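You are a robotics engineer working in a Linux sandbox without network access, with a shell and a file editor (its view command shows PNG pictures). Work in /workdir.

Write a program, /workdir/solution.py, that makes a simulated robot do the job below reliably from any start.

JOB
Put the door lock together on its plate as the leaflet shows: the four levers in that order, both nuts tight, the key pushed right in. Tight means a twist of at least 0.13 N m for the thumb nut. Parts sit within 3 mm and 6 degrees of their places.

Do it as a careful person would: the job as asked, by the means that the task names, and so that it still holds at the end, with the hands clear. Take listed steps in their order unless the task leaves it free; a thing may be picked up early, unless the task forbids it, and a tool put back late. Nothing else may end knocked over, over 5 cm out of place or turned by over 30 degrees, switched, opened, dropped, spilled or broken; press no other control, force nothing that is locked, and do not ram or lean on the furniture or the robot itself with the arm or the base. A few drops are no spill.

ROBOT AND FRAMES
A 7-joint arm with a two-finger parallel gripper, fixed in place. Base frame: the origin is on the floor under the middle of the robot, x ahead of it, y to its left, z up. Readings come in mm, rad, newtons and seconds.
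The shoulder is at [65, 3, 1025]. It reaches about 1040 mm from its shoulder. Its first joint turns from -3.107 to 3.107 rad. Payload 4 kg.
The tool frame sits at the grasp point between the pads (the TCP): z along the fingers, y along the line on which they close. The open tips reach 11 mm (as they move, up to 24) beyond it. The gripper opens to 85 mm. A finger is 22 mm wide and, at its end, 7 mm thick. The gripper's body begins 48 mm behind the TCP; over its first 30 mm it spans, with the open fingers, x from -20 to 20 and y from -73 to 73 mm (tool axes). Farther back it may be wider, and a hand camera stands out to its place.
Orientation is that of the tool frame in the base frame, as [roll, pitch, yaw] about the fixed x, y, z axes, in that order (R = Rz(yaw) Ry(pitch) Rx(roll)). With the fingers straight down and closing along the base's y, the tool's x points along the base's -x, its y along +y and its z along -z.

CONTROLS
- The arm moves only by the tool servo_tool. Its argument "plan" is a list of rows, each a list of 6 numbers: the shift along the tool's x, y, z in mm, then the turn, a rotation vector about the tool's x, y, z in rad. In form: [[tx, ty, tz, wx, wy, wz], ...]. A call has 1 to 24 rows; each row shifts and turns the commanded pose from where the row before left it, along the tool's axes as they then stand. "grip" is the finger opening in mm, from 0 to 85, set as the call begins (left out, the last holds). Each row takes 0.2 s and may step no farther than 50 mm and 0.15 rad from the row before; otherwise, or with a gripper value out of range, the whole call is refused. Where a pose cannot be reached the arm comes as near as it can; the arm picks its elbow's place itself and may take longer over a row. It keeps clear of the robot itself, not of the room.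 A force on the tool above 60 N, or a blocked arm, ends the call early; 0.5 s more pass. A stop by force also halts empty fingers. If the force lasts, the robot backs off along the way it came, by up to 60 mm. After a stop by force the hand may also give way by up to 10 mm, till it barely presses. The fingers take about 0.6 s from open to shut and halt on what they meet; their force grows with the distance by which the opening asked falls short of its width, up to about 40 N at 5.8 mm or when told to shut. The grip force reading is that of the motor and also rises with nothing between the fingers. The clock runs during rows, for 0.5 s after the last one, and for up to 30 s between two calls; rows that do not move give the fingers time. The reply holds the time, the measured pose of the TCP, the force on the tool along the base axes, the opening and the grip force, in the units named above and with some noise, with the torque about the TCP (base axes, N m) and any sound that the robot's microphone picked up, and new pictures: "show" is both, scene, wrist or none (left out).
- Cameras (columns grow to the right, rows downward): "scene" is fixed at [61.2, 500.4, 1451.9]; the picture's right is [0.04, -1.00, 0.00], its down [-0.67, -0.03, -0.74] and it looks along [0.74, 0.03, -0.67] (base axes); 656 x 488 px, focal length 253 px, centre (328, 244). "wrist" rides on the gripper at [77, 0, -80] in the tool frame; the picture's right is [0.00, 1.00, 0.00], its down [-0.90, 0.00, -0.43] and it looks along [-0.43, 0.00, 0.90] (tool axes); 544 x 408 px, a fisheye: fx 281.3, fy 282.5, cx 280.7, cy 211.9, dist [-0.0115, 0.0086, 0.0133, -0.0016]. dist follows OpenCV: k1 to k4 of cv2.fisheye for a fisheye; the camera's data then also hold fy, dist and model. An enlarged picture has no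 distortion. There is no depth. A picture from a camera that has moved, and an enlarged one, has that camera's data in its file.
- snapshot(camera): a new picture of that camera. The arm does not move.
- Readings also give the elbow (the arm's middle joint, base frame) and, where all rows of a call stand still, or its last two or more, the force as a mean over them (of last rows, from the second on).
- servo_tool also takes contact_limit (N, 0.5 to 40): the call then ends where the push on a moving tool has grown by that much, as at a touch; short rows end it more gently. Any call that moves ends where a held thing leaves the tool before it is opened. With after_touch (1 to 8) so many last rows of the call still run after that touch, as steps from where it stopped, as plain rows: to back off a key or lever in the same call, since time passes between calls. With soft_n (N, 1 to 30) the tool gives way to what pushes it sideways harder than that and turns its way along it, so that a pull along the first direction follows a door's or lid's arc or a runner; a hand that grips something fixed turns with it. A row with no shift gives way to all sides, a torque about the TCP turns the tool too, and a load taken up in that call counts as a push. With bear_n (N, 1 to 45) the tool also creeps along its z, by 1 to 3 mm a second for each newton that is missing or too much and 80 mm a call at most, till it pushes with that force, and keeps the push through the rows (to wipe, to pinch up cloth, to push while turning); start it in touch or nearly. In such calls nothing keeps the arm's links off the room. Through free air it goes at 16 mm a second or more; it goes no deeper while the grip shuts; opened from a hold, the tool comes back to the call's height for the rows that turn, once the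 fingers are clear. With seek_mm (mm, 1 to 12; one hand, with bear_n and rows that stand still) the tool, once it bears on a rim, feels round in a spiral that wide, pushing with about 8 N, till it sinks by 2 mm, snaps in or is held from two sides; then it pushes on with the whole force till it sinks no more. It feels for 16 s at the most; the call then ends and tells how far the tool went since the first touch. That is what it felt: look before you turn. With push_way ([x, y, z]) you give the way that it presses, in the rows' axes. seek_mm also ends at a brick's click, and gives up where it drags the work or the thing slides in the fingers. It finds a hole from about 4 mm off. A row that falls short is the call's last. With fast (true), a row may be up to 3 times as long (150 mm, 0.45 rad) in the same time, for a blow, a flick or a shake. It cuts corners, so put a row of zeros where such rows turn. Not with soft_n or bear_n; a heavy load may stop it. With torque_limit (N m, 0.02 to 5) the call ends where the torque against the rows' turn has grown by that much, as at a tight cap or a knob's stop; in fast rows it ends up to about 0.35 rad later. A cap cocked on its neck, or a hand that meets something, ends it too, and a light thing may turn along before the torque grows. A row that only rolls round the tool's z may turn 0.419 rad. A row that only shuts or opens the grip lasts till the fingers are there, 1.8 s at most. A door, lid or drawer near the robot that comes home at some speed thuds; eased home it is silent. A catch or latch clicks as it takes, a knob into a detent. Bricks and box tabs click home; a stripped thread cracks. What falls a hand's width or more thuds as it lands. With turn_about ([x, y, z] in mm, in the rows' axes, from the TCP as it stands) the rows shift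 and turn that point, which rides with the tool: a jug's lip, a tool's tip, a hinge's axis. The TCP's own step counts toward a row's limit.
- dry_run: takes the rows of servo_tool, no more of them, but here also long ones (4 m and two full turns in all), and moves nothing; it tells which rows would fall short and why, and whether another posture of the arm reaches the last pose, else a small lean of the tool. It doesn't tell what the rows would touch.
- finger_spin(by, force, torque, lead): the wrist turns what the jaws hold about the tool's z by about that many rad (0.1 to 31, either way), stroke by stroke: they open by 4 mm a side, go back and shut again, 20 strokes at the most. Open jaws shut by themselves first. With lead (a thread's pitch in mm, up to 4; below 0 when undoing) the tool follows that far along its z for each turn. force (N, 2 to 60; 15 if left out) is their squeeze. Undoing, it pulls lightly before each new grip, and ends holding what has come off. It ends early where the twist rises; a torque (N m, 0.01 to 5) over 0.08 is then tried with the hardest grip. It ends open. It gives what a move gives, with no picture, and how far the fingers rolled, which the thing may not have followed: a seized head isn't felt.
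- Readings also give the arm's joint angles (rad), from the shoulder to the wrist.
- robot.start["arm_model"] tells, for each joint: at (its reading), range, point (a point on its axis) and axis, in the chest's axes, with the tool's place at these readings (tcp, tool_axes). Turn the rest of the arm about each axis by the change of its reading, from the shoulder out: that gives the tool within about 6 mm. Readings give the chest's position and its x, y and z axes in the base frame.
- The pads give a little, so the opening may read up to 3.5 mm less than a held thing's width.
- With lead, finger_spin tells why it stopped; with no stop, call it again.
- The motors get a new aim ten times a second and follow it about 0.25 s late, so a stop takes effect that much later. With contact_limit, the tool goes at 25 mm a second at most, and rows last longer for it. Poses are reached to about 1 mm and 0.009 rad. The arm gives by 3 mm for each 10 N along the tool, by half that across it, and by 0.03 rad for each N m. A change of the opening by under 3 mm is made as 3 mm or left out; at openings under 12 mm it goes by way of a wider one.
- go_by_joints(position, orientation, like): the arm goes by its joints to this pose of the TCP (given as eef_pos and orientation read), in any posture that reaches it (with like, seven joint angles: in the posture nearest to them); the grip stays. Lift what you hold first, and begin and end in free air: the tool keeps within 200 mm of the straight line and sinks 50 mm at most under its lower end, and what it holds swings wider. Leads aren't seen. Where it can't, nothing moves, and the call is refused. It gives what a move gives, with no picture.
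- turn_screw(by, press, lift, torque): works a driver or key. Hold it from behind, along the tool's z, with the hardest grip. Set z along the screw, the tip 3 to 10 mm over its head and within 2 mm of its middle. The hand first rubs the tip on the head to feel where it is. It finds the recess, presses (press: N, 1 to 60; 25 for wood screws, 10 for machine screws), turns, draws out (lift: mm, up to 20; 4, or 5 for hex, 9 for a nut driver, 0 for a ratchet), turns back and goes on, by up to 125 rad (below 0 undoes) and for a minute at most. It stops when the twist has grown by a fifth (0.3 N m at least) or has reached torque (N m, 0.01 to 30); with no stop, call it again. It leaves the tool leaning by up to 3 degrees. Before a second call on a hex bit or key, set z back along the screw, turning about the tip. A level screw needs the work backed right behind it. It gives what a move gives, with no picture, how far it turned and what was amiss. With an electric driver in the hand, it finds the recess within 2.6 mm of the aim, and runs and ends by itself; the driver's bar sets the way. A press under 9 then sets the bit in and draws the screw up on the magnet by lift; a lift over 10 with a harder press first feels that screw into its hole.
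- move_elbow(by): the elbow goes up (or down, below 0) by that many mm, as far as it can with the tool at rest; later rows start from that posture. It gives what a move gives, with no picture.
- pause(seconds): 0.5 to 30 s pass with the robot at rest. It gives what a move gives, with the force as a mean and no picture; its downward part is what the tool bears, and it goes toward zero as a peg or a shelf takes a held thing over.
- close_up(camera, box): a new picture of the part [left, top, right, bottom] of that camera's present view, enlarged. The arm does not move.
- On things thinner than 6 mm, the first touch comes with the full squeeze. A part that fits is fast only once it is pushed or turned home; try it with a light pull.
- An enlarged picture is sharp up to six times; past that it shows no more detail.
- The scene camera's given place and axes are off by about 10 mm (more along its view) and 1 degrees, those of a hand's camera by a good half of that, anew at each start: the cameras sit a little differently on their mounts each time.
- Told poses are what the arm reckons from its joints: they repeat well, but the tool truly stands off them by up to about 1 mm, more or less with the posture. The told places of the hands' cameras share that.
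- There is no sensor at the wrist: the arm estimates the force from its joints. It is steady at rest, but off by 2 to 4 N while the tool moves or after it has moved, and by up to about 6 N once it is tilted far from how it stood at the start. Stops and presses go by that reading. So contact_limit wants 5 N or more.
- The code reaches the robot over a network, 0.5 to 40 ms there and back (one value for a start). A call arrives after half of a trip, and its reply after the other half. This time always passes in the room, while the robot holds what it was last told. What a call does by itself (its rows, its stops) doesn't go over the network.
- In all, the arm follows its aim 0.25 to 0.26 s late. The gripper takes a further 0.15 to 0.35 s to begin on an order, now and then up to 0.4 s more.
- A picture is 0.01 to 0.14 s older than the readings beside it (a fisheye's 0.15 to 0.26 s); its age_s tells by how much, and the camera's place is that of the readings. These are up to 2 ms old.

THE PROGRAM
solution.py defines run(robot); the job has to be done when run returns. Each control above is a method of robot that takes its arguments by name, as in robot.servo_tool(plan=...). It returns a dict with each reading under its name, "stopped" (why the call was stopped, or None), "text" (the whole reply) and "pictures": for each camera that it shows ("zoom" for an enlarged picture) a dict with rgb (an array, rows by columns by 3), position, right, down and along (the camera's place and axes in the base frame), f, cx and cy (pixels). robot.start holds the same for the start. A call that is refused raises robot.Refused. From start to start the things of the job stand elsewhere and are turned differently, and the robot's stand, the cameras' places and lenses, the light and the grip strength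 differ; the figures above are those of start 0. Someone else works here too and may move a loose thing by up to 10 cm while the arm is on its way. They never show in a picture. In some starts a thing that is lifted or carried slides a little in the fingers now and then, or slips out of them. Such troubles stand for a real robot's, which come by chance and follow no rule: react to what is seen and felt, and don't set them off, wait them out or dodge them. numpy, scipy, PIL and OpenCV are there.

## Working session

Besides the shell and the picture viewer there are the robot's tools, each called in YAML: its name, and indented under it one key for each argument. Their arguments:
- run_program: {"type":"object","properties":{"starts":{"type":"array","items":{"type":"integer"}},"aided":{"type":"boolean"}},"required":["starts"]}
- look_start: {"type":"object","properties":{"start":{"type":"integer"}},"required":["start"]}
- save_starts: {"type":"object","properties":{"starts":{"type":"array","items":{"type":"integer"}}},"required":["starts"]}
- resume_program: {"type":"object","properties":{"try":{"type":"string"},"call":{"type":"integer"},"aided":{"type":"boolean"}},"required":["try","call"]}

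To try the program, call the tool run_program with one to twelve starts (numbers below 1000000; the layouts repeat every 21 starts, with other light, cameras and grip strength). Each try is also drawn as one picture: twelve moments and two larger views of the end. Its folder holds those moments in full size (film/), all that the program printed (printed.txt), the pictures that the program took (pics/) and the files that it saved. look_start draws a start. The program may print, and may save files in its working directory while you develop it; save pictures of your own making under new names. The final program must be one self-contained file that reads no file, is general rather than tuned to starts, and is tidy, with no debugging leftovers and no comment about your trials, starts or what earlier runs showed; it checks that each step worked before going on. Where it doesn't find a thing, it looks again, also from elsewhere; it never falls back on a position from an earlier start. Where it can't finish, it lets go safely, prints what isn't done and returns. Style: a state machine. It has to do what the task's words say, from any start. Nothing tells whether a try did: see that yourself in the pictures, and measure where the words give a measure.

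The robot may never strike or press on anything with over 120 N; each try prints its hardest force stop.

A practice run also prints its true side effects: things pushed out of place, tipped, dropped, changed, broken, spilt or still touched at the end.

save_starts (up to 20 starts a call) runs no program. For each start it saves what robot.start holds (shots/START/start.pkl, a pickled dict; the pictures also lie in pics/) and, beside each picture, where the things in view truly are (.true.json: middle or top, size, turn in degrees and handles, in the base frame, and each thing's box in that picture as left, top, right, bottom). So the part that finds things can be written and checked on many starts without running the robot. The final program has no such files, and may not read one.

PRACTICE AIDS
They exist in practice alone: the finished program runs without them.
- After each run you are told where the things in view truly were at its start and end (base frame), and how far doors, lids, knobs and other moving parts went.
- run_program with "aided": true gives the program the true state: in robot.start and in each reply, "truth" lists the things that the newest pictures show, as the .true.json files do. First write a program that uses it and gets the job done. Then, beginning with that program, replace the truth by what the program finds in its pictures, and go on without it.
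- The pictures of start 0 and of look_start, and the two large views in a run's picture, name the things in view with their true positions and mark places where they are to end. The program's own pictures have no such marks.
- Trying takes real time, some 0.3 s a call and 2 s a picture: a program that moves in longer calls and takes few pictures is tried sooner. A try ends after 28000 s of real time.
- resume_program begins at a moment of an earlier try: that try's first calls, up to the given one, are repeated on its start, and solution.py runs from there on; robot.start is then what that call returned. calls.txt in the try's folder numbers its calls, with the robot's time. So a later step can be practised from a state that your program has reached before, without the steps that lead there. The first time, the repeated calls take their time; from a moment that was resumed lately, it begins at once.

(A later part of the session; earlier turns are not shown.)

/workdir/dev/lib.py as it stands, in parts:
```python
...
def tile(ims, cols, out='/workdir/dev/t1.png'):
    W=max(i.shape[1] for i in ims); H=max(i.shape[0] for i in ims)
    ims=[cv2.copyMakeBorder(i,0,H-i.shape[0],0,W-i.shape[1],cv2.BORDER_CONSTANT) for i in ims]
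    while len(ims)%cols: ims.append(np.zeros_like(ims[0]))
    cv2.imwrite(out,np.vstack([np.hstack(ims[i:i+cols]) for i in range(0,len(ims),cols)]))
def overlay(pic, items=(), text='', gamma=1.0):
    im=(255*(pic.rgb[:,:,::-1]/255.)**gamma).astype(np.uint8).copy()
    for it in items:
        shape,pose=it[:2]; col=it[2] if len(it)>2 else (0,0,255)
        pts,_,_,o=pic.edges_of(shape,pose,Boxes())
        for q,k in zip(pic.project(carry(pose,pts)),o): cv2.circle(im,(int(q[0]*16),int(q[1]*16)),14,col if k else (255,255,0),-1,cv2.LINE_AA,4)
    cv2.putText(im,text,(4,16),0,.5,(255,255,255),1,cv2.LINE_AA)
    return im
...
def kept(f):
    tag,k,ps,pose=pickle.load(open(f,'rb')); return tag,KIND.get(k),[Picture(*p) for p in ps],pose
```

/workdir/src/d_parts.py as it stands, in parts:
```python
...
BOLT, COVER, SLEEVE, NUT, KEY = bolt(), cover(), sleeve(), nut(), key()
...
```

```bash
cd /workdir && cat src/e_arm.py src/f_bench.py
```

```text
# ------------------------------------------------------------------------------------------- the arm

STILL = [0.0] * 6


class Trouble(Exception):
    """A step did not go as planned."""


class Arm:
    """Moves the tool, takes pictures, and knows which poses the arm reaches with its elbow up."""

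    def __init__(self, robot):
        self.robot = robot
        self.note(robot.start)
        data = robot.start['pictures']['wrist']
        camera = shift(*data['position'])
        camera[:3, :3] = Rotation.from_matrix(np.c_[data['right'], data['down'], data['along']]).as_matrix()
        self.told_mount = self.mount = inverse(self.pose) @ camera
        self.lens = data
        model = robot.start['arm_model']
        points = np.array(model['point']) + robot.start['chest position']
        self.shoulder = np.r_[points[0, :2], points[1, 2]]
        self.upper, self.fore = np.linalg.norm(points[3] - points[1]), np.linalg.norm(points[5] - points[3])
        self.hand = np.linalg.norm(np.array(model['tcp']) + robot.start['chest position'] - points[5])
        self.limits = np.array(model['range'])

    def rest(self):
        """Pictures are older than the readings, so the arm has to have stood still for a moment."""
        if not self.rested:
            self.note(self.robot.pause(seconds=1.0))
            self.rested = True

    def note(self, reply):
        self.reply, self.rested = reply, False
        self.pose = shift(*reply['eef_pos'])
        self.pose[:3, :3] = Rotation.from_euler('xyz', reply['orientation']).as_matrix()
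        self.opening = float(np.clip(reply['grip_width'], 0, 85))
        return reply

    def joints_for(self, pose, spare=0.1):
        """Joint angles with the elbow up, or None where they don't leave this much to spare."""
        wrist = pose[:3, 3] - self.hand * pose[:3, 2] - self.shoulder
        distance = np.linalg.norm(wrist)
        bend = (distance ** 2 - self.upper ** 2 - self.fore ** 2) / (2 * self.upper * self.fore)
        if not np.cos(self.limits[3, 1] - 0.05 - spare) < bend < np.cos(0.28 + spare):
            return None
        elbow, base = np.arccos(bend), np.arctan2(wrist[1], wrist[0])
        lean = np.arccos(wrist[2] / distance) - np.arctan2(self.fore * np.sin(elbow), self.upper + self.fore * bend)
        rest = (turn('y', -np.degrees(lean + elbow)) @ turn('z', -np.degrees(base)) @ pose @ turn('z', 180))[:3, :3]
        joints = np.array([base, lean, 0, elbow, -np.arctan2(rest[1, 2], rest[0, 2]), np.arccos(np.clip(rest[2, 2], -1, 1)),
                           -np.arctan2(rest[2, 1], -rest[2, 0])])
        within = (joints > self.limits[:, 0] + spare).all() and (joints < self.limits[:, 1] - spare).all()
        return joints if within and abs(joints[4]) < 1.6 - spare and joints[5] > 0.15 + spare else None

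    def bearing(self, point):
        return np.degrees(np.arctan2(*(point - self.shoulder)[1::-1]))

    def line(self, start, goal, step=20.0):
        """Poses on the straight way; the tool turns the way round that its last joint allows."""
        leans, yaws = [], []
        for pose in (start, goal):
            lean = swing(-UP, pose[:3, 2])
            side = self.bearing(pose[:3, 3] - self.hand * pose[:3, 2])
            leans.append(untwist(lean))
            yaws.append(side + wrap(heading(inverse(lean) @ pose) - side))
        count = int(np.ceil(max(np.linalg.norm(goal[:3, 3] - start[:3, 3]) / step, 1,
                                (np.linalg.norm(leans[1] - leans[0]) + np.radians(abs(yaws[1] - yaws[0]))) / 0.13)))
        return [shift(*(start[:3, 3] * (1 - t) + goal[:3, 3] * t)) @ twist(leans[0] * (1 - t) + leans[1] * t)
                @ turn('z', yaws[0] * (1 - t) + yaws[1] * t) @ DOWN for t in np.arange(1, count + 1) / count]

    def follow(self, poses, **options):
        """Runs through the poses and comes to rest; says whether something stopped the arm."""
        rows = [untwist(inverse(a) @ b).tolist() for a, b in zip([self.pose] + poses, poses)]
        rows += [] if 'contact_limit' in options else [STILL]
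        for first in range(0, len(rows), 24):
            if self.note(self.robot.servo_tool(plan=rows[first:first + 24], **options))['stopped']:
                return True
        return False

    def move(self, goal, step=20.0, **options):
        return self.follow(self.line(self.pose, goal, step), **options)

    def settle(self, goal, tolerance=0.3):
        """Takes out what is left between the tool and its goal."""
        for _ in range(4):
            error = untwist(inverse(self.pose) @ goal)
            if np.linalg.norm(error[:3]) < tolerance and np.linalg.norm(error[3:]) < 0.005:
                return
            if self.move(goal):
                raise Trouble('the arm was stopped')

    def grip(self, opening):
        self.note(self.robot.servo_tool(plan=[STILL] * 4, grip=float(opening)))

    def elbow_up(self, goals):
        """Where the arm stands in another posture, it goes by its joints to the first of these poses that it can."""
        joints = self.reply['joint angles']
        for goal in goals if joints[1] < 0 or abs(joints[2]) > 0.5 else ():
            angles = Rotation.from_matrix(goal[:3, :3]).as_euler('xyz')
            with contextlib.suppress(self.robot.Refused):
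                self.note(self.robot.go_by_joints(position=goal[:3, 3].tolist(), orientation=angles.tolist(),
                                                  like=self.joints_for(goal).tolist()))
                return

    def raise_elbow(self):
        if abs(self.reply['joint angles'][2]) > 0.3:
            self.note(self.robot.move_elbow(by=120))

    def picture(self, data):
        camera = shift(*data['position'])
        camera[:3, :3] = Rotation.from_matrix(np.c_[data['right'], data['down'], data['along']]).as_matrix()
        return Picture(data, camera @ inverse(self.told_mount), self.opening, self.mount)

    def snapshot(self):
        self.rest()
        return self.picture(self.robot.snapshot(camera='wrist')['pictures']['wrist'])

    def close_up(self, points):
        """An enlarged picture of the room that these points span."""
        self.rest()
        lens = Picture(self.lens, self.pose, self.opening, self.mount)
        pixels = np.clip(lens.project(points), 0, lens.size)
        half = min(max(np.ptp(pixels, axis=0).max() / 2 + 4, lens.size[0] / 12), 165)
        middle = (pixels.min(0) + pixels.max(0)) / 2
        box = np.r_[np.clip(middle - half, 0, lens.size - 40), np.clip(middle + half, 40, lens.size)]
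        return self.picture(self.robot.close_up(camera='wrist', box=[int(side) for side in box])['pictures']['zoom'])


# ----------------------------------------------------------------------- moving and looking at the bench

SIGHTS = ((0.3, 0.05), (-0.3, 0.5), (-0.3, 0.05), (0.3, 0.5), (0.0, 0.75), (0.6, 0.3), (-0.6, 0.3), (0.0, -0.3))
GOOD_FIT = 0.5


class Bench:
    """What is known of the bench, and how to move over it and look at it."""

    def __init__(self, arm):
        self.arm = arm
        self.lock, self.fixed = None, Boxes()
        self.loose, self.built, self.carried = [], [], None

    def settle_on(self, lock):
        self.lock, self.fixed = lock, (furniture() + PLATE.boxes).at(lock)

    def obstacles(self, without=None):
        return sum((thing.boxes for thing in self.loose + self.built if thing is not without), self.fixed)

    def blockers(self, without=None):
        return self.obstacles(without).grown(-1.5)

    def body(self):
        """All that moves with the tool, in the tool's frame."""
        return fingers(self.arm.opening) + WRIST + (self.carried.boxes if self.carried else Boxes())

    def clearance(self, pose, body, obstacles, spare=0.1):
        return -np.inf if self.arm.joints_for(pose, spare) is None else body.at(pose).gap(obstacles)

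    def route(self, goal, margin=8.0):
        """The shortest of a few ways to the goal that keeps clear of everything, as its corner poses."""
        arm, start, body, obstacles = self.arm, self.arm.pose, self.body(), self.obstacles()
        ends = [(pose, body.at(pose).gap(obstacles) - 0.5) for pose in (start, goal)]
        known = {}

        def clear(a, b, growth):
            if (id(a), id(b)) not in known:
                known[id(a), id(b)] = all(
                    self.clearance(pose, body, obstacles, 0.0)
                    >= min([margin] + [least + growth * np.linalg.norm(pose[:3, 3] - end[:3, 3]) for end, least in ends])
                    for pose in arm.line(a, b, 12.0)[::-1])
            return known[id(a), id(b)]

        def exits(pose):
            out = [pose] + [raised(pose, height) for height in (20, 40, 65, 95, 130)]
            out += [pose @ shift(z=-back) for back in (30, 60, 100, 150)]
            home = unit((arm.shoulder - pose[:3, 3]) * (1, 1, 0))
            return out + [shift(*(home * back)) @ raised(pose, height) for back, height in ((60, 30), (100, 80), (150, 150))]

        ways = [[start, a, b, goal] for a, b in itertools.product(exits(start), exits(goal))]
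        ways.sort(key=lambda way: np.linalg.norm(np.diff([pose[:3, 3] for pose in way], axis=0), axis=1).sum())
        for _, a, b, _ in ways:
            if clear(start, a, 0) and clear(b, goal, 0) and clear(a, b, 0.3):
                return [a] * (a is not start) + [b] * (b is not goal) + [goal]
        raise Trouble('there is no free way')

    def travel(self, goal):
        self.arm.raise_elbow()
        way = [self.arm.pose] + self.route(goal)
        step = 18.0 if self.carried else 30.0
        if self.arm.follow([pose for a, b in zip(way, way[1:]) for pose in self.arm.line(a, b, step)]):
            raise Trouble('the arm was stopped on its way')
        if np.linalg.norm(self.arm.pose[:3, 3] - goal[:3, 3]) > 6:
            raise Trouble('the arm fell short')

    def viewpoint(self, target, sight, distance, yaws=None):
        """A tool pose from which the camera sees the target along this sight, which is given in the lock's frame."""
        arm, body, obstacles = self.arm, self.body(), self.obstacles()
        sight = self.lock[:3, :3] @ unit(np.r_[sight, -1.0])
        present = heading(arm.pose) - heading(self.lock)
        yaws = yaws or sorted(range(0, 360, 30), key=lambda yaw: abs(wrap(yaw - present)))
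        for share, yaw in itertools.product((0, 0.5, 1, 1.5), yaws):
            pose = (twist(share * untwist(swing(-UP, sight))) @ turn('z', heading(self.lock)) @ turn('x', 12 * share ** 2)
                    @ turn('z', yaw) @ DOWN)
            pose[:3, 3] = target - distance * sight - pose[:3, :3] @ arm.mount[:3, 3]
            x, y, z = sight @ pose[:3, :3]
            if -0.1 < -x / z < 0.5 and abs(y / z) < 0.5 and self.clearance(pose, body, obstacles) > 15:
                return pose
        return None

    def scan(self):
        """Looks round from where the arm stands and brings the list of loose parts up to date."""
        picture = self.arm.snapshot()
        kinds = [kind for kind in KINDS if self.wanted(kind)]
        candidates = sorted(part_candidates(picture, self.lock, kinds), key=lambda item: (item[1].is_round, -item[0]))
        for thing in list(self.loose):
            if thing.kind is not KEY and self.in_plain_view(picture, thing) and not any(
                    kind is thing.kind and np.linalg.norm((pose[:3, 3] - thing.middle)[:2]) < 14 for _, kind, pose in candidates):
                self.loose.remove(thing)
        for _, kind, pose in candidates:
            spot = Boxes.of((-2, 2, -2, 2, -12, 12)).at(pose)
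            known = [thing for thing in self.loose + self.built if thing.share > 0.75]
            if (angle_between(pose[:3, 3] - picture.camera[:3, 3], -UP) < 36
                    and sum(thing.kind is kind and thing in self.loose for thing in known) < self.wanted(kind)
                    and all(spot.gap(thing.boxes) > 2 for thing in known)):
                self.examine(kind, kind.guesses(pose[:3, 3], heading(pose), self.lock[2, 3] + BENCH + (5 if kind in LEVERS else 1)))

    def in_plain_view(self, picture, thing):
        corners = thing.boxes.grown(2).corners()
        corners = corners[corners[:, 2] > thing.middle[2]]
        return (picture.shows(corners, self.blockers(thing)).all()
                and angle_between(thing.middle - picture.camera[:3, 3], -UP) < 32)

    def wanted(self, kind):
        """How many parts of this kind should lie about."""
        return sum(step.kind is kind for step in STEPS[len(self.built) + bool(self.carried):])

    def things(self, kind):
        return [thing for thing in self.loose if thing.kind is kind]

    def examine(self, kind, guesses):
        """Takes a close look at a place and notes the part if it is there."""
        picture = self.arm.close_up(Thing(kind, guesses[0]).boxes.grown(18).corners())
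        share, pose = locate(kind, [picture], guesses, 14, self.blockers())
        thing = Thing(kind, pose, share)
        note('examine', kind.name, share, self.show(pose))
        keep('examine', kind, [picture], pose)
        rivals = [other for other in self.loose + self.built if thing.boxes.grown(-1.2).gap(other.boxes.grown(-1.2)) < 0
                  or other.kind is kind and np.linalg.norm(other.middle - thing.middle) < 10]
        if share > GOOD_FIT and all(other.share < share for other in rivals):
            self.loose = [other for other in self.loose if other not in rivals] + [thing]
            if len(self.things(kind)) > self.wanted(kind):
                self.loose.remove(min(self.things(kind), key=lambda other: other.share))

    def show(self, pose):
        local = inverse(self.lock) @ pose
        return np.r_[local[:3, 3], Rotation.from_matrix(local[:3, :3]).as_euler('xyz', degrees=True)].round(1)

    def measure(self, thing):
        """Finds a part's exact pose from two sides; says whether it is still there."""
        kind, pictures, used = thing.kind, [], []
        for sight in SIGHTS:
            if len(used) == 2 or any(np.hypot(*np.subtract(sight, other)) < 0.44 for other in used):
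                continue
            pose = self.viewpoint(thing.middle, sight, 200)
            if pose is None or self.blockers(thing).hide((pose @ self.arm.mount)[:3, 3], thing.middle[None] + 3 * UP)[0]:
                continue
            self.travel(pose)
            pictures.append(self.arm.close_up(thing.boxes.grown(12).corners()))
            used.append(sight)
        if not pictures:
            raise Trouble(f'the {kind.name} cannot be looked at')
        floor = thing.boxes.corners()[:, 2].min()
        guesses = [thing.pose] + ([] if kind is KEY else kind.guesses(thing.middle, heading(thing.pose), floor))
        share, pose = locate(kind, pictures, guesses, 12, self.blockers(thing))
        note('measure', kind.name, share, self.show(pose), used)
        keep('measure', kind, pictures, pose)
        if share > GOOD_FIT:
            thing.pose, thing.share = self.grounded(kind, pose), share
        return share > GOOD_FIT

    def grounded(self, kind, pose):
        """The pose made exact where the part lies flat on the bench."""
        level = self.lock[2, 3] + BENCH
        if angle_between(pose[:3, 2], UP) < (6 if kind.is_round else 2.5):
            middle = carry(pose, kind.middle)
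            if abs(middle[2] - kind.middle[2] - level) < 1.3:
                return shift(*middle[:2], level + kind.middle[2]) @ turn('z', heading(pose)) @ shift(*-kind.middle)
        return pose
```

```bash
cd /workdir && cat src/g_job.py dev/debug.py dev/build.sh dev/resume.py
```

```text
# ------------------------------------------------------------------------------------------- the job

class State(enum.Enum):
    FIND_PLATE = enum.auto()
    CALIBRATE = enum.auto()
    SURVEY = enum.auto()
    LOCATE = enum.auto()
    PICK = enum.auto()
    SET_DOWN = enum.auto()
    ALIGN = enum.auto()
    INSERT = enum.auto()
    TIGHTEN = enum.auto()
    RELEASE = enum.auto()
    CHECK = enum.auto()
    RECOVER = enum.auto()
    FINISH = enum.auto()
    DONE = enum.auto()


class Job:
    """The state machine; each state is a method that returns the next state."""

    def __init__(self, robot):
        self.robot, self.arm = robot, Arm(robot)
        self.bench = Bench(self.arm)
        self.part = self.width = self.seat = self.lift = self.plate = None
        self.setbacks = 0

    def run(self, state=State.FIND_PLATE):
        while state is not State.DONE:
            note('STATE', state.name, self)
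            try:
                state = getattr(self, state.name.lower())()
            except (Trouble, self.robot.Refused) as trouble:
                print(f'{state.name.lower()}: {trouble}')
                self.setbacks += 1
                state = State.RECOVER if self.setbacks <= 3 else State.DONE

    @property
    def step(self):
        return STEPS[len(self.bench.built)]

    # The plate and the camera

    def lookout(self, bearing):
        return shift(*self.arm.shoulder) @ turn('z', bearing) @ shift(340, 0, 20) @ turn('y', -40) @ DOWN

    def find_plate(self):
        arm = self.arm
        first = arm.bearing(arm.pose[:3, 3])
        arm.elbow_up([self.lookout(first + side) @ shift(z=ahead) for side in (0, 25, -25) for ahead in (0, 60)])
        for bearing in (0, 45, -45, 90, -90):
            arm.move(self.lookout(first + bearing), 30)
            for _, pose in plate_candidates(arm.snapshot(), 763):
                if pose[:3, 1] @ (pose[:3, 3] - arm.shoulder) < 0:
                    pose = pose @ turn('z', 180)
                pose = pose @ shift(x=6)
                picture = arm.close_up(PLATE.boxes.at(pose).grown(30).corners())
                match, pose = best_of(picture.search(PLATE, [pose @ turn('z', a) for a in np.arange(-6, 7, 1.5)], 18))
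                if match > 0.55:
                    self.bench.settle_on(pose)
                    return State.CALIBRATE
        raise Trouble('the plate is not to be seen')

    def calibrate(self):
        """Finds the plate's pose and the camera's mount together, from views all round."""
        arm, bench = self.arm, self.bench
        pictures, x, share, rough = [], np.zeros(12), 0.0, bench.lock
        prior = np.r_[10, 10, 8, 0.004, 0.004, 0.05, 4, 4, 8, 0.01, 0.01, 0.01]
        for yaw, front, side, distance in ((90, 5, 0, 250), (110, 28, 0, 210), (180, 5, 15, 200), (180, 5, -25, 190),
                                           (0, 5, 25, 190), (0, 5, -15, 200)):
            for outward in (0, 8, 16, 24):
                pose = bench.lock @ turn('x', front + outward) @ turn('y', side) @ turn('z', yaw) @ DOWN
                pose = pose @ shift(*(distance * unit(np.array([0.2, 0, -1])) - arm.mount[:3, 3]))
                if bench.clearance(pose, bench.body(), bench.obstacles()) > 15:
                    break
            else:
                continue
            bench.travel(pose)
            pictures.append(arm.close_up(PLATE.boxes.at(bench.lock).corners()))
            if len(pictures) == 1:
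                rough = best_of(pictures[0].search(PLATE, [rough @ turn('z', a) for a in np.arange(-6, 7, 1.5)], 30))[1]
            x, share = fit_edges(PLATE, pictures, lambda x: ([rough @ twist(x[:6])] * len(pictures), arm.told_mount @ twist(x[6:])),
                                 prior, (7, 5, 4, 3, 2, 1.5, 1, 0.6, 0.5), start=x)
            arm.mount = arm.told_mount @ twist(x[6:])
            lock = rough @ twist(x[:6])
            bench.settle_on(shift(*lock[:3, 3]) @ turn('z', heading(lock)))
        note('calibrated', len(pictures), share, bench.lock[:3, 3], x[6:9], np.degrees(x[3:5]))
        if len(pictures) < 3 or share < 0.55:
            raise Trouble('the pictures of the plate do not agree')
        return State.SURVEY

    # Finding and taking a part

    def survey(self):
        bench = self.bench
        for x in (290, 170, 50, -70, -185):
            pose = bench.viewpoint(carry(bench.lock, np.array([x, -50, BENCH])), (-0.05, 0.05), 300, (0, 180, 30, 150, 90))
            if pose is not None:
                bench.travel(pose)
                if x == 290 and bench.wanted(KEY) > len(bench.things(KEY)):
                    bench.examine(KEY, [bench.lock @ shift(*KEY_BLOCK)])
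                bench.scan()
        return State.LOCATE

    def locate(self):
        bench, kind = self.bench, self.step.kind
        if not bench.things(kind):
            raise Trouble(f'the {kind.name} is not to be seen')
        seat = (bench.lock @ self.step.seat)[:3, 3]
        self.part = min(bench.things(kind), key=lambda thing: np.linalg.norm(thing.middle - seat))
        if not bench.measure(self.part):
            bench.loose.remove(self.part)
            bench.scan()
            return State.LOCATE
        return State.PICK

    def room_at(self, tool, width, obstacles):
        """The cost and the opening with which the hand can come to this pose and close, or None."""
        if any(self.arm.joints_for(tool @ shift(z=-back)) is None for back in (0, 55)):
            return None
        for cost, play, margin in ((0, 6, 3.0), (1, 4, 2.0), (3, 2.5, 0.8)):
            opening = min(85, max(width + 2 * play, 14))
            hand = padded_hand(opening, width, margin)
            if all(hand.at(tool @ shift(z=-back)).gap(obstacles) > 0 for back in (0, 25, 55)):
                return cost, opening
        return None

    def seating(self, held, width):
        """How a part held like this can go in: (cost, seat in the lock's frame, height to let go at), or None."""
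        bench, step = self.bench, self.step
        hand, obstacles = padded_hand(min(85, max(width + 8, 15)), width, 0.8, 0.8), bench.obstacles(self.part)
        yaws = sorted(EVERY_WAY, key=lambda yaw: abs(wrap(yaw + heading(inverse(held)) - 90))) if step.kind.is_round else [0]
        for lift, yaw in itertools.product(np.arange(*step.lifts, 0.7), yaws):
            seat = step.seat @ turn('z', yaw)
            tools = [bench.lock @ raised(seat, height) @ inverse(held) for height in (lift, step.hover)]
            if step.kind is NUT and angle_between(tools[0][:3, 2], -UP) > 6:
                return None
            if all(bench.clearance(tool, hand, obstacles) > 0 for tool in tools):
                return lift / 5, seat, lift
        return None

    def choose_grasp(self, part):
        """The best grasp and its opening; one with which the part can go straight in is much preferred."""
        obstacles, best = self.bench.obstacles(part), (np.inf, None, None)
        for grasp in part.kind.grasps:
            if grasp.cost >= best[0]:
                break
            room = self.room_at(part.pose @ grasp.pose, grasp.width, obstacles)
            if room and grasp.cost + room[0] < best[0]:
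                seating = self.seating(inverse(grasp.pose), grasp.width)
                lean = angle_between((part.pose @ grasp.pose)[:3, 2], -UP)
                cost = grasp.cost + room[0] + lean / 30 + (seating[0] if seating else 8)
                best = min(best, (cost, grasp, room[1]), key=lambda item: item[0])
        return best

    def pick(self):
        arm, bench, part = self.arm, self.bench, self.part
        cost, grasp, opening = self.choose_grasp(part)
        if grasp is None:
            raise Trouble(f'the {part.kind.name} cannot be reached')
        note('grasp', cost, bench.show(bench.lock @ grasp.pose), grasp.width, opening)
        arm.grip(opening)
        bench.travel(part.pose @ grasp.pose @ shift(z=-55))
        picture = arm.close_up(part.boxes.grown(10).corners())
        share, pose = locate(part.kind, [picture], [part.pose], 4, bench.blockers(part), (1.5, 1.5, 0.2, 0.3, 0.3, 1))
        note('last look', share, untwist(inverse(part.pose) @ pose))
        keep('last', part.kind, [picture], pose)
        if share < 0.45:
            return State.LOCATE
        part.pose = pose
        goal = pose @ grasp.pose
        arm.move(goal @ shift(z=-28), 8)
        if arm.move(goal, 4, contact_limit=12) and np.linalg.norm(arm.pose[:3, 3] - goal[:3, 3]) > 2:
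            raise Trouble('the fingers met something')
        arm.settle(goal)
        note('at grasp', untwist(inverse(goal) @ arm.pose), arm.reply['contact_force'])
        arm.grip(0)
        note('gripped', arm.opening, arm.reply['grip_force'], arm.reply['contact_force'])
        self.width = grasp.width
        bench.loose.remove(part)
        bench.carried = Thing(part.kind, inverse(arm.pose) @ part.pose)
        self.check_grip()
        arm.move(raised(arm.pose, 34 if part.kind is KEY else 12), 4)
        self.check_grip()
        return State.ALIGN

    def check_grip(self):
        if not max(self.width - 4.5, 0.5) < self.arm.opening < self.width + 2.5:
            raise Trouble(f'the {self.step.kind.name} is not in the fingers')

    def free_spots(self, kind):
        """Places to put a part down, the nearest first; the rack comes before the bare bench."""
        bench = self.bench
        spots = [(0, shift(-181, y, BENCH + 8)) for y in range(-120, 80, 10) if kind in LEVERS]
        spots += [(400, shift(x, y, BENCH)) for x in range(-200, 300, 20) for y in range(-170, 60, 20)]
        spots.sort(key=lambda item: item[0] + np.linalg.norm((bench.lock @ item[1] - self.arm.pose)[:3, 3]))
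        for rack, spot in spots:
            for yaw in (0, 180) if not rack else range(0, 360, 45):
                yield bench.lock @ spot @ turn('z', yaw) @ shift(*-kind.middle[:2])

    def set_down(self):
        """Puts the part down where it can be taken again in a better way."""
        arm, bench, kind = self.arm, self.bench, self.step.kind
        self.measure_held()
        held, obstacles = bench.carried.pose, bench.obstacles()
        opening = min(85, max(self.width + 10, 15))
        hand = padded_hand(opening, self.width, 2, 0.5)
        good = [grasp for grasp in kind.grasps[:40] if self.seating(inverse(grasp.pose), grasp.width)][:4]
        for spot in self.free_spots(kind):
            if kind.shape.boxes.grown((10, 10, 0)).at(raised(spot, 0.5)).gap(obstacles) < 0:
                continue
            tools = [raised(spot, lift) @ inverse(held) for lift in np.arange(0.5, 9)]
            tool = next((tool for tool in tools if bench.clearance(tool, hand, obstacles) > 0), None)
            if (tool is not None and bench.clearance(raised(tool, 20), hand, obstacles) > 0
                    and any(self.room_at(spot @ grasp.pose, grasp.width, obstacles) for grasp in good)):
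                break
        else:
            raise Trouble(f'there is no room to put the {kind.name} down')
        note('spot', bench.show(spot), bench.show(tool @ held))
        bench.travel(raised(tool, 20))
        arm.move(tool, 2, contact_limit=6)
        self.let_go(opening)
        bench.loose.append(Thing(kind, spot))
        return State.LOCATE

    def let_go(self, opening):
        self.arm.grip(opening)
        self.bench.carried = None
        self.arm.move(self.arm.pose @ shift(z=-45), 6)

    # Putting a part in

    def measure_held(self):
        """Finds the part's pose in the fingers, where it may have slid."""
        arm, carried = self.arm, self.bench.carried
        self.check_grip()
        pose = arm.pose @ carried.pose
        picture = arm.close_up(carried.kind.shape.boxes.at(pose).grown(8).corners())
        pivot = arm.pose @ shift(z=finger_reach(self.width) - 4)
        guesses = [pivot @ turn('y', angle) @ inverse(pivot) @ pose for angle in (0, 4, -4, 9, -9, 15, -15)]
        prior = (2, 2, 1.5, 1.5, 1.5, 1) if carried.kind.is_round else (2, 2, 2, 4, 4, 2)
        share, seen = locate(carried.kind, [picture], guesses, 6, self.bench.blockers(), prior)
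        note('held', share, untwist(inverse(pose) @ seen) * (1, 1, 1, 57, 57, 57))
        keep('held', carried.kind, [picture], seen)
        if share < 0.45:
            raise Trouble(f'the {carried.kind.name} cannot be made out in the fingers')
        carried.pose = inverse(arm.pose) @ seen

    def measure_plate(self):
        """The plate's pose as it shows from here, since the told pose of the tool is a little off in each posture."""
        arm, bench = self.arm, self.bench
        picture = arm.close_up(PLATE.boxes.part(slice(1, None)).at(bench.lock).corners())
        blockers = sum((thing.boxes for thing in bench.built), bench.carried.boxes.at(arm.pose)).grown(1)
        pose, share = fit_pose(PLATE, [picture], bench.lock, (1, 1, 0.3, 0.05, 0.05, 0.2), (1.5, 1, 0.6, 0.5), blockers)
        note('plate', share, untwist(inverse(bench.lock) @ pose) * (1, 1, 1, 57, 57, 57))
        keep('plate', None, [picture], pose)
        return pose if share > 0.5 else bench.lock

    def tool_for(self, height):
        """The tool's pose that holds the part this high over its seat."""
        return self.plate @ raised(self.seat, height) @ inverse(self.bench.carried.pose)

    def align(self):
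        arm, bench = self.arm, self.bench
        self.plate = bench.lock
        for attempt in range(4):
            seating = self.seating(bench.carried.pose, self.width)
            if seating is None:
                return State.SET_DOWN
            _, self.seat, self.lift = seating
            error = untwist(inverse(arm.pose) @ self.tool_for(self.step.hover))
            if attempt and np.linalg.norm(error[:3]) < 3 and np.linalg.norm(error[3:]) < 0.04:
                return State.INSERT
            bench.travel(self.tool_for(self.step.hover))
            self.measure_held()
            self.plate = self.measure_plate()
        raise Trouble(f'the {self.step.name} does not come to rest in the fingers')

    def misfit(self, pose, height):
        """How far a part's extremities are from where they should be at this height over the seat: across and up."""
        kind, ideal = self.step.kind, self.plate @ raised(self.seat, height)
        points = np.array([[0, 0, 0], 2 * kind.middle]) if kind.is_round else kind.shape.boxes.corners()
        miss = carry(pose, points) - carry(ideal, points)
        return np.linalg.norm(miss[:, :2], axis=1).max(), miss[:, 2].max()

    def insert(self):
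        arm, bench, step = self.arm, self.bench, self.step
        arm.settle(self.tool_for(step.hover))
        goal = self.tool_for(self.lift)
        stopped = arm.move(goal, 2, contact_limit=7)
        note('inserted', stopped, self.lift, untwist(inverse(goal) @ arm.pose), arm.reply['contact_force'])
        if step.kind is NUT:
            return State.TIGHTEN
        self.measure_held()
        across, up = self.misfit(arm.pose @ bench.carried.pose, self.lift)
        note('misfit', across, up)
        if across > 3 or up > 3.5:
            arm.move(raised(arm.pose, step.hover - self.lift), 4)
            raise Trouble(f'the {step.name} does not go in')
        return State.RELEASE

    def tighten(self):
        for _ in range(4):
            reply = self.arm.note(self.robot.finger_spin(by=31, force=15, torque=0.25, lead=1.0))
            note('spin', reply['text'])
        return State.RELEASE

    def release(self):
        self.let_go(min(85, max(self.width + 8, 15)))
        return State.CHECK

    def check(self):
        arm, bench, step = self.arm, self.bench, self.step
        part = Thing(step.kind, self.plate @ self.seat)
        picture = arm.close_up(part.boxes.grown(12).corners())
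        share, pose = locate(step.kind, [picture], [part.pose], 3, bench.blockers(), (1, 1, 0.5, 1, 1, 1))
        across, up = self.misfit(pose, 0)
        note('check', step.name, share, across, up, bench.show(pose))
        keep('check', step.kind, [picture], pose)
        bench.built.append(part)
        self.setbacks = 0
        return State.LOCATE if len(bench.built) < len(STEPS) else State.FINISH

    def recover(self):
        return State.ALIGN if self.bench.carried else State.DONE

    def finish(self):
        self.bench.travel(self.lookout(self.arm.bearing(self.bench.lock[:3, 3])))
        return State.DONE


def run(robot):
    Job(robot).run()


# ---- development only
import pickle, os, time
np.set_printoptions(precision=2, suppress=True, linewidth=200)
_log = open('log.txt', 'w') if not os.environ.get('OFFLINE') else None
_n = [0]
_job = [None]
def note(*a):
    if a[0] == 'STATE':
        job = _job[0] = a[2]; b = job.bench
        a = ('==', a[1], job.step.name if len(b.built) < len(STEPS) else '', 't=%.0f' % job.arm.reply['time'], 'call', _calls[0], 'cpu %.0f' % time.process_time())
        if _log: pickle.dump(dict(state=a[1], call=_calls[0], lock=b.lock, mount=job.arm.mount, told=job.arm.told_mount, start={k: v for k, v in _start[0].items()}if _calls[0]==0 else None, pose=job.arm.pose, opening=job.arm.opening,
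                 loose=[(t.kind.name, t.pose) for t in b.loose], built=[(t.kind.name, t.pose) for t in b.built],
                 carried=b.carried and (b.carried.kind.name, b.carried.pose), part=b.loose.index(job.part) if job.part in b.loose else None,
                 rest={k: v for k, v in vars(job).items() if k not in ('robot', 'arm', 'bench', 'part')}), open('state_%03d_%s.pkl' % (_calls[0], a[1]), 'wb'))
    print(*[round(float(x), 2) if isinstance(x, (float, np.floating)) else x for x in a], file=_log, flush=True)
def keep(tag, kind, pictures, pose):
    _n[0] += 1
    if _log: pickle.dump((tag, kind and kind.name, [(p.data, p.tool, p.opening, p.mount) for p in pictures], pose), open('keep_%03d_%s.pkl' % (_n[0], tag), 'wb'))
_calls = [0]
_start = [None]
class _Counted:
    def __init__(s, r): s._r = r; s.start = r.start; s.Refused = r.Refused
    def __getattr__(s, k):
        def f(**kw):
            out = getattr(s._r, k)(**kw); _calls[0] += 1
            if out.get('stopped'): note('  stopped:', k, out['stopped'])
            if 'sound' in out and out['sound']: note('  sound:', out['sound'])
            return out
        return f
_print = print
def print(*a, **k):
    if 'file' not in k and _log: _print('!!', *a, file=_log, flush=True)
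    _print(*a, **k)
RESUME = None
def restore(job, d):
    b = job.bench; K = {k.name: k for k in KINDS}
    job.arm.mount = d['mount']; b.settle_on(d['lock'])
    b.loose = [Thing(K[k], p) for k, p in d['loose']]; b.built = [Thing(K[k], p) for k, p in d['built']]
    b.carried = d['carried'] and Thing(K[d['carried'][0]], d['carried'][1])
    vars(job).update(d['rest']); job.part = None if d['part'] is None else b.loose[d['part']]
def run(robot):
    _start[0] = robot.start
    r = _Counted(robot)
    if RESUME:
        r.start, d = pickle.loads(__import__('base64').b64decode(RESUME))
        _start[0] = r.start
        job = Job(r); job.arm.note(robot.start); restore(job, d)
        _calls[0] = d['call']
        job.run(State[d['state']])
    else:
        Job(r).run()
cd /workdir && cat src/[a-z]_*.py dev/debug.py > solution.py && OFFLINE=1 python3 solution.py
# usage: resume.py run call [STATE]  -> solution.py that goes on from that state
import sys,glob,pickle,base64,os,re
os.system('sh /workdir/dev/build.sh')
run,call=sys.argv[1],int(sys.argv[2])
f=sorted(glob.glob(f'/workdir/runs/{run}/state_{call:03d}_{sys.argv[3] if len(sys.argv)>3 else "*"}.pkl'),key=os.path.getmtime)[0]
d=pickle.load(open(f,'rb'))
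n=run.split('start')[1].split('_')[0]
st=pickle.load(open(sorted(glob.glob(f'/workdir/runs/*_start{n}/state_000*.pkl'))[-1],'rb'))['start']
st={k:v for k,v in st.items() if k!='truth'}; w=dict(st['pictures']['wrist']); w['rgb']=w['rgb']*0; st['pictures']={'wrist':w}
import zlib
s=open('/workdir/solution.py').read().replace('RESUME = None','RESUME = %r'%base64.b64encode(zlib.compress(pickle.dumps((st,d))))).replace("pickle.loads(__import__('base64').b64decode(RESUME))","pickle.loads(__import__('zlib').decompress(__import__('base64').b64decode(RESUME)))")
open('/workdir/solution.py','w').write(s); print(f)
```

```bash
cd /workdir && cat dev/lib.py dev/show.py dev/show2.py; ls runs; tail -40 runs/017_start3/log.txt | cut -c1-260
```

```text
import glob, pickle, sys, json, os
for _f in sorted(glob.glob('/workdir/src/[a-z]_*.py')): exec(compile(open(_f).read(), _f, 'exec'))
np.set_printoptions(precision=2, suppress=True, linewidth=170)
class Fake:
    def __init__(s, n): s.start = pickle.load(open(f'/workdir/shots/{n}/start.pkl', 'rb'))
def tile(ims, cols, out='/workdir/dev/t1.png'):
    W=max(i.shape[1] for i in ims); H=max(i.shape[0] for i in ims)
    ims=[cv2.copyMakeBorder(i,0,H-i.shape[0],0,W-i.shape[1],cv2.BORDER_CONSTANT) for i in ims]
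    while len(ims)%cols: ims.append(np.zeros_like(ims[0]))
    cv2.imwrite(out,np.vstack([np.hstack(ims[i:i+cols]) for i in range(0,len(ims),cols)]))
def overlay(pic, items=(), text='', gamma=1.0):
    im=(255*(pic.rgb[:,:,::-1]/255.)**gamma).astype(np.uint8).copy()
    for it in items:
        shape,pose=it[:2]; col=it[2] if len(it)>2 else (0,0,255)
        pts,_,_,o=pic.edges_of(shape,pose,Boxes())
        for q,k in zip(pic.project(carry(pose,pts)),o): cv2.circle(im,(int(q[0]*16),int(q[1]*16)),14,col if k else (255,255,0),-1,cv2.LINE_AA,4)
    cv2.putText(im,text,(4,16),0,.5,(255,255,255),1,cv2.LINE_AA)
    return im
def load(n, run=None):
    f=sorted(glob.glob(f'/workdir/runs/{run or "0??"}_start{n}/data.pkl'))[-1]
    d=pickle.load(open(f,'rb'))
    for k in ('cal','survey'): d[k]=[Picture(a,b,c,d['mount']) for a,b,c in d[k]]
    return d
def note(*a): print(*[round(float(x), 2) if isinstance(x, (float, np.floating)) else x for x in a])
def keep(*a): pass
KIND={k.name:k for k in KINDS}
def kept(f):
    tag,k,ps,pose=pickle.load(open(f,'rb')); return tag,KIND.get(k),[Picture(*p) for p in ps],pose
exec(open('/workdir/dev/lib.py').read())
run=sys.argv[1]; sel=sys.argv[2] if len(sys.argv)>2 else '*'; sc=float(sys.argv[3]) if len(sys.argv)>3 else .6
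fs=sorted(glob.glob(f'/workdir/runs/{run}/keep_*.pkl'))
if '-' in sel: a,b=map(int,sel.split('-')); fs=[f for f in fs if a<=int(f.split('keep_')[1][:3])<=b]
elif sel!='*': fs=[f for f in fs if any(s in f.split('keep_')[1] for s in sel.split(','))]
ims=[]
for f in fs:
    tag,k,ps,pose=kept(f)
    for p in ps: ims.append(cv2.resize(overlay(p,[(k.shape if k else PLATE,pose)],f.split('keep_')[1][:-4],.75),None,fx=sc,fy=sc,interpolation=cv2.INTER_AREA))
tile(ims,min(len(ims),int(1900/(544*sc))))
exec(open('/workdir/dev/lib.py').read())
runs,tagsel,kinds,sc=sys.argv[1],sys.argv[2],sys.argv[3].split(','),float(sys.argv[4]); mx=int(sys.argv[5]) if len(sys.argv)>5 else 99
ims=[]
for kn in kinds:
  c=0
  for f in sorted(glob.glob(f'/workdir/runs/{runs}/keep_*{tagsel}*.pkl')):
    tag,k,ps,pose=kept(f)
    if k is None or kn not in k.name or c>=mx: continue
    for p in ps:
        c+=1
        px=p.project(k.shape.boxes.at(pose).grown(4).corners()); m=(px.min(0)+px.max(0))/2; h=np.ptp(px,axis=0).max()/2
        im=overlay(p,[(k.shape,pose)],'',.75); n=int(544*sc)
        A=np.array([[n/2/h,0,-(m[0]-h)*n/2/h],[0,n/2/h,-(m[1]-h)*n/2/h]]); im=cv2.warpAffine(im,A,(n,n))
        cv2.putText(im,f.split('start')[1].replace('/keep','')[:-4],(4,14),0,.45,(255,255,255),1,cv2.LINE_AA); ims.append(im)
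tile(ims,min(len(ims),int(1960/(544*sc))))
002_start1
003_start0
004_start0
005_start0
006_start0
007_start0
008_start0
009_start1
010_start15
010_start2
010_start5
010_start6
011_start0
011_start1
011_start2
011_start3
011_start4
011_start5
011_start6
011_start7
011_start8
011_start9
012_start0
013_start0
014_start3
015_start3
016_start12
016_start13
016_start17
016_start18
016_start4
017_start3
fingers rolled: 8.622
strokes: 6
stopped: the twist at the wrist rose to the torque asked for
== RELEASE right nut t=1133 call 452 cpu 18
== CHECK right nut t=1137 call 454 cpu 18
check right nut 0.98 0.44 -0.01 [ 43.7 -14.   25.    0.4   0.1  90. ]
== LOCATE key t=1138 call 456 cpu 18
measure key 0.61 [266.1 -85.  -19.4  -0.6  -0.4  -0.7] [(0.3, 0.05), (-0.3, 0.5)]
== PICK key t=1146 call 462 cpu 18
grasp -0.17 [  0.    0.   69.8 180.    0.    0. ] 3.4 15.4
last look 0.86 [-0.57  0.34  0.01  0.    0.    0.02]
at grasp [ 0.08  0.26  0.06  0.   -0.   -0.  ] [-0.9, 2.1, -0.6]
gripped 3.9 23.5 [1.6, 1.9, 0.7]
== ALIGN key t=1162 call 472 cpu 18
held 0.95 [-8.02 -2.59 -0.17 -1.59  3.64  0.01]
plate 0.98 [-0.34 -0.11  0.01  0.    0.    0.04]
held 0.74 [  8.56   0.32   0.56   0.27 -14.9    0.22]
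plate 0.97 [-0.31 -0.02  0.    0.    0.    0.04]
held 0.8 [-19.28   0.64   4.07   0.67  14.98   0.85]
plate 0.95 [ 0.01 -0.19  0.01 -0.    0.    0.04]
held 0.0 [ 0.  0.  0. -0.  0.  0.]
!! align: the key cannot be made out in the fingers
== RECOVER key t=1177 call 487 cpu 19
== ALIGN key t=1177 call 487 cpu 19
held 0.0 [ 2.77 -0.1  -1.9  -0.17 -8.95 -0.09]
!! align: the key cannot be made out in the fingers
== RECOVER key t=1179 call 490 cpu 19
== ALIGN key t=1179 call 490 cpu 19
held 0.0 [-0. -0. -0. -0.  0. -0.]
!! align: the key cannot be made out in the fingers
== RECOVER key t=1182 call 493 cpu 19
== ALIGN key t=1182 call 493 cpu 19
held 0.92 [-9.78 -5.04  5.95 -1.55 15.02  0.94]
plate 0.97 [-0.31 -0.   -0.   -0.    0.    0.04]
held 0.84 [-10.26  -2.29   5.02  -1.78  14.76   0.6 ]
plate 1.0 [-0.18 -0.09  0.   -0.    0.    0.01]
held 0.74 [-1.82 -1.91  0.84 -1.39  3.97  0.64]
plate 1.0 [-0.03  0.11 -0.01  0.   -0.    0.  ]
held 0.0 [-13.6   -2.08   4.09   0.43  14.83   1.6 ]
!! align: the key cannot be made out in the fingers
```

```bash
cd /workdir && python3 - <<'E'
exec(open('/workdir/dev/lib.py').read())
fs=sorted(glob.glob('/workdir/runs/017_start3/keep_*.pkl'))
sel=[f for f in fs if kept(f)[1] is KEY]
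ims=[]
for f in sel[:8]:
    tag,k,ps,pose=kept(f)
    for p in ps: ims.append(overlay(p,[(k.shape,pose)],f.split('keep_')[1][:-4],.75))
tile(ims[:8],4)
E
ls runs/017_start3/pics | tail -20; ls runs/017_start3 | grep state | tail -32 | tr '\n' ' '
```

```text
541_zoom.json
541_zoom.png
544_zoom.json
544_zoom.png
547_zoom.json
547_zoom.png
550_zoom.json
550_zoom.png
551_zoom.json
551_zoom.png
554_zoom.json
554_zoom.png
555_zoom.json
555_zoom.png
559_zoom.json
559_zoom.png
560_zoom.json
560_zoom.png
565_zoom.json
565_zoom.png
state_325_INSERT.pkl state_332_RELEASE.pkl state_334_CHECK.pkl state_336_LOCATE.pkl state_343_PICK.pkl state_356_ALIGN.pkl state_360_INSERT.pkl state_365_TIGHTEN.pkl state_369_RELEASE.pkl state_371_CHECK.pkl state_373_LOCATE.pkl state_379_PICK.pkl state_392_ALIGN.pkl state_397_SET_DOWN.pkl state_402_LOCATE.pkl state_409_PICK.pkl state_422_ALIGN.pkl state_439_ALIGN.pkl state_439_RECOVER.pkl state_443_INSERT.pkl state_448_TIGHTEN.pkl state_452_RELEASE.pkl state_454_CHECK.pkl state_456_LOCATE.pkl state_462_PICK.pkl state_472_ALIGN.pkl state_487_ALIGN.pkl state_487_RECOVER.pkl state_490_ALIGN.pkl state_490_RECOVER.pkl state_493_ALIGN.pkl state_493_RECOVER.pkl 
```

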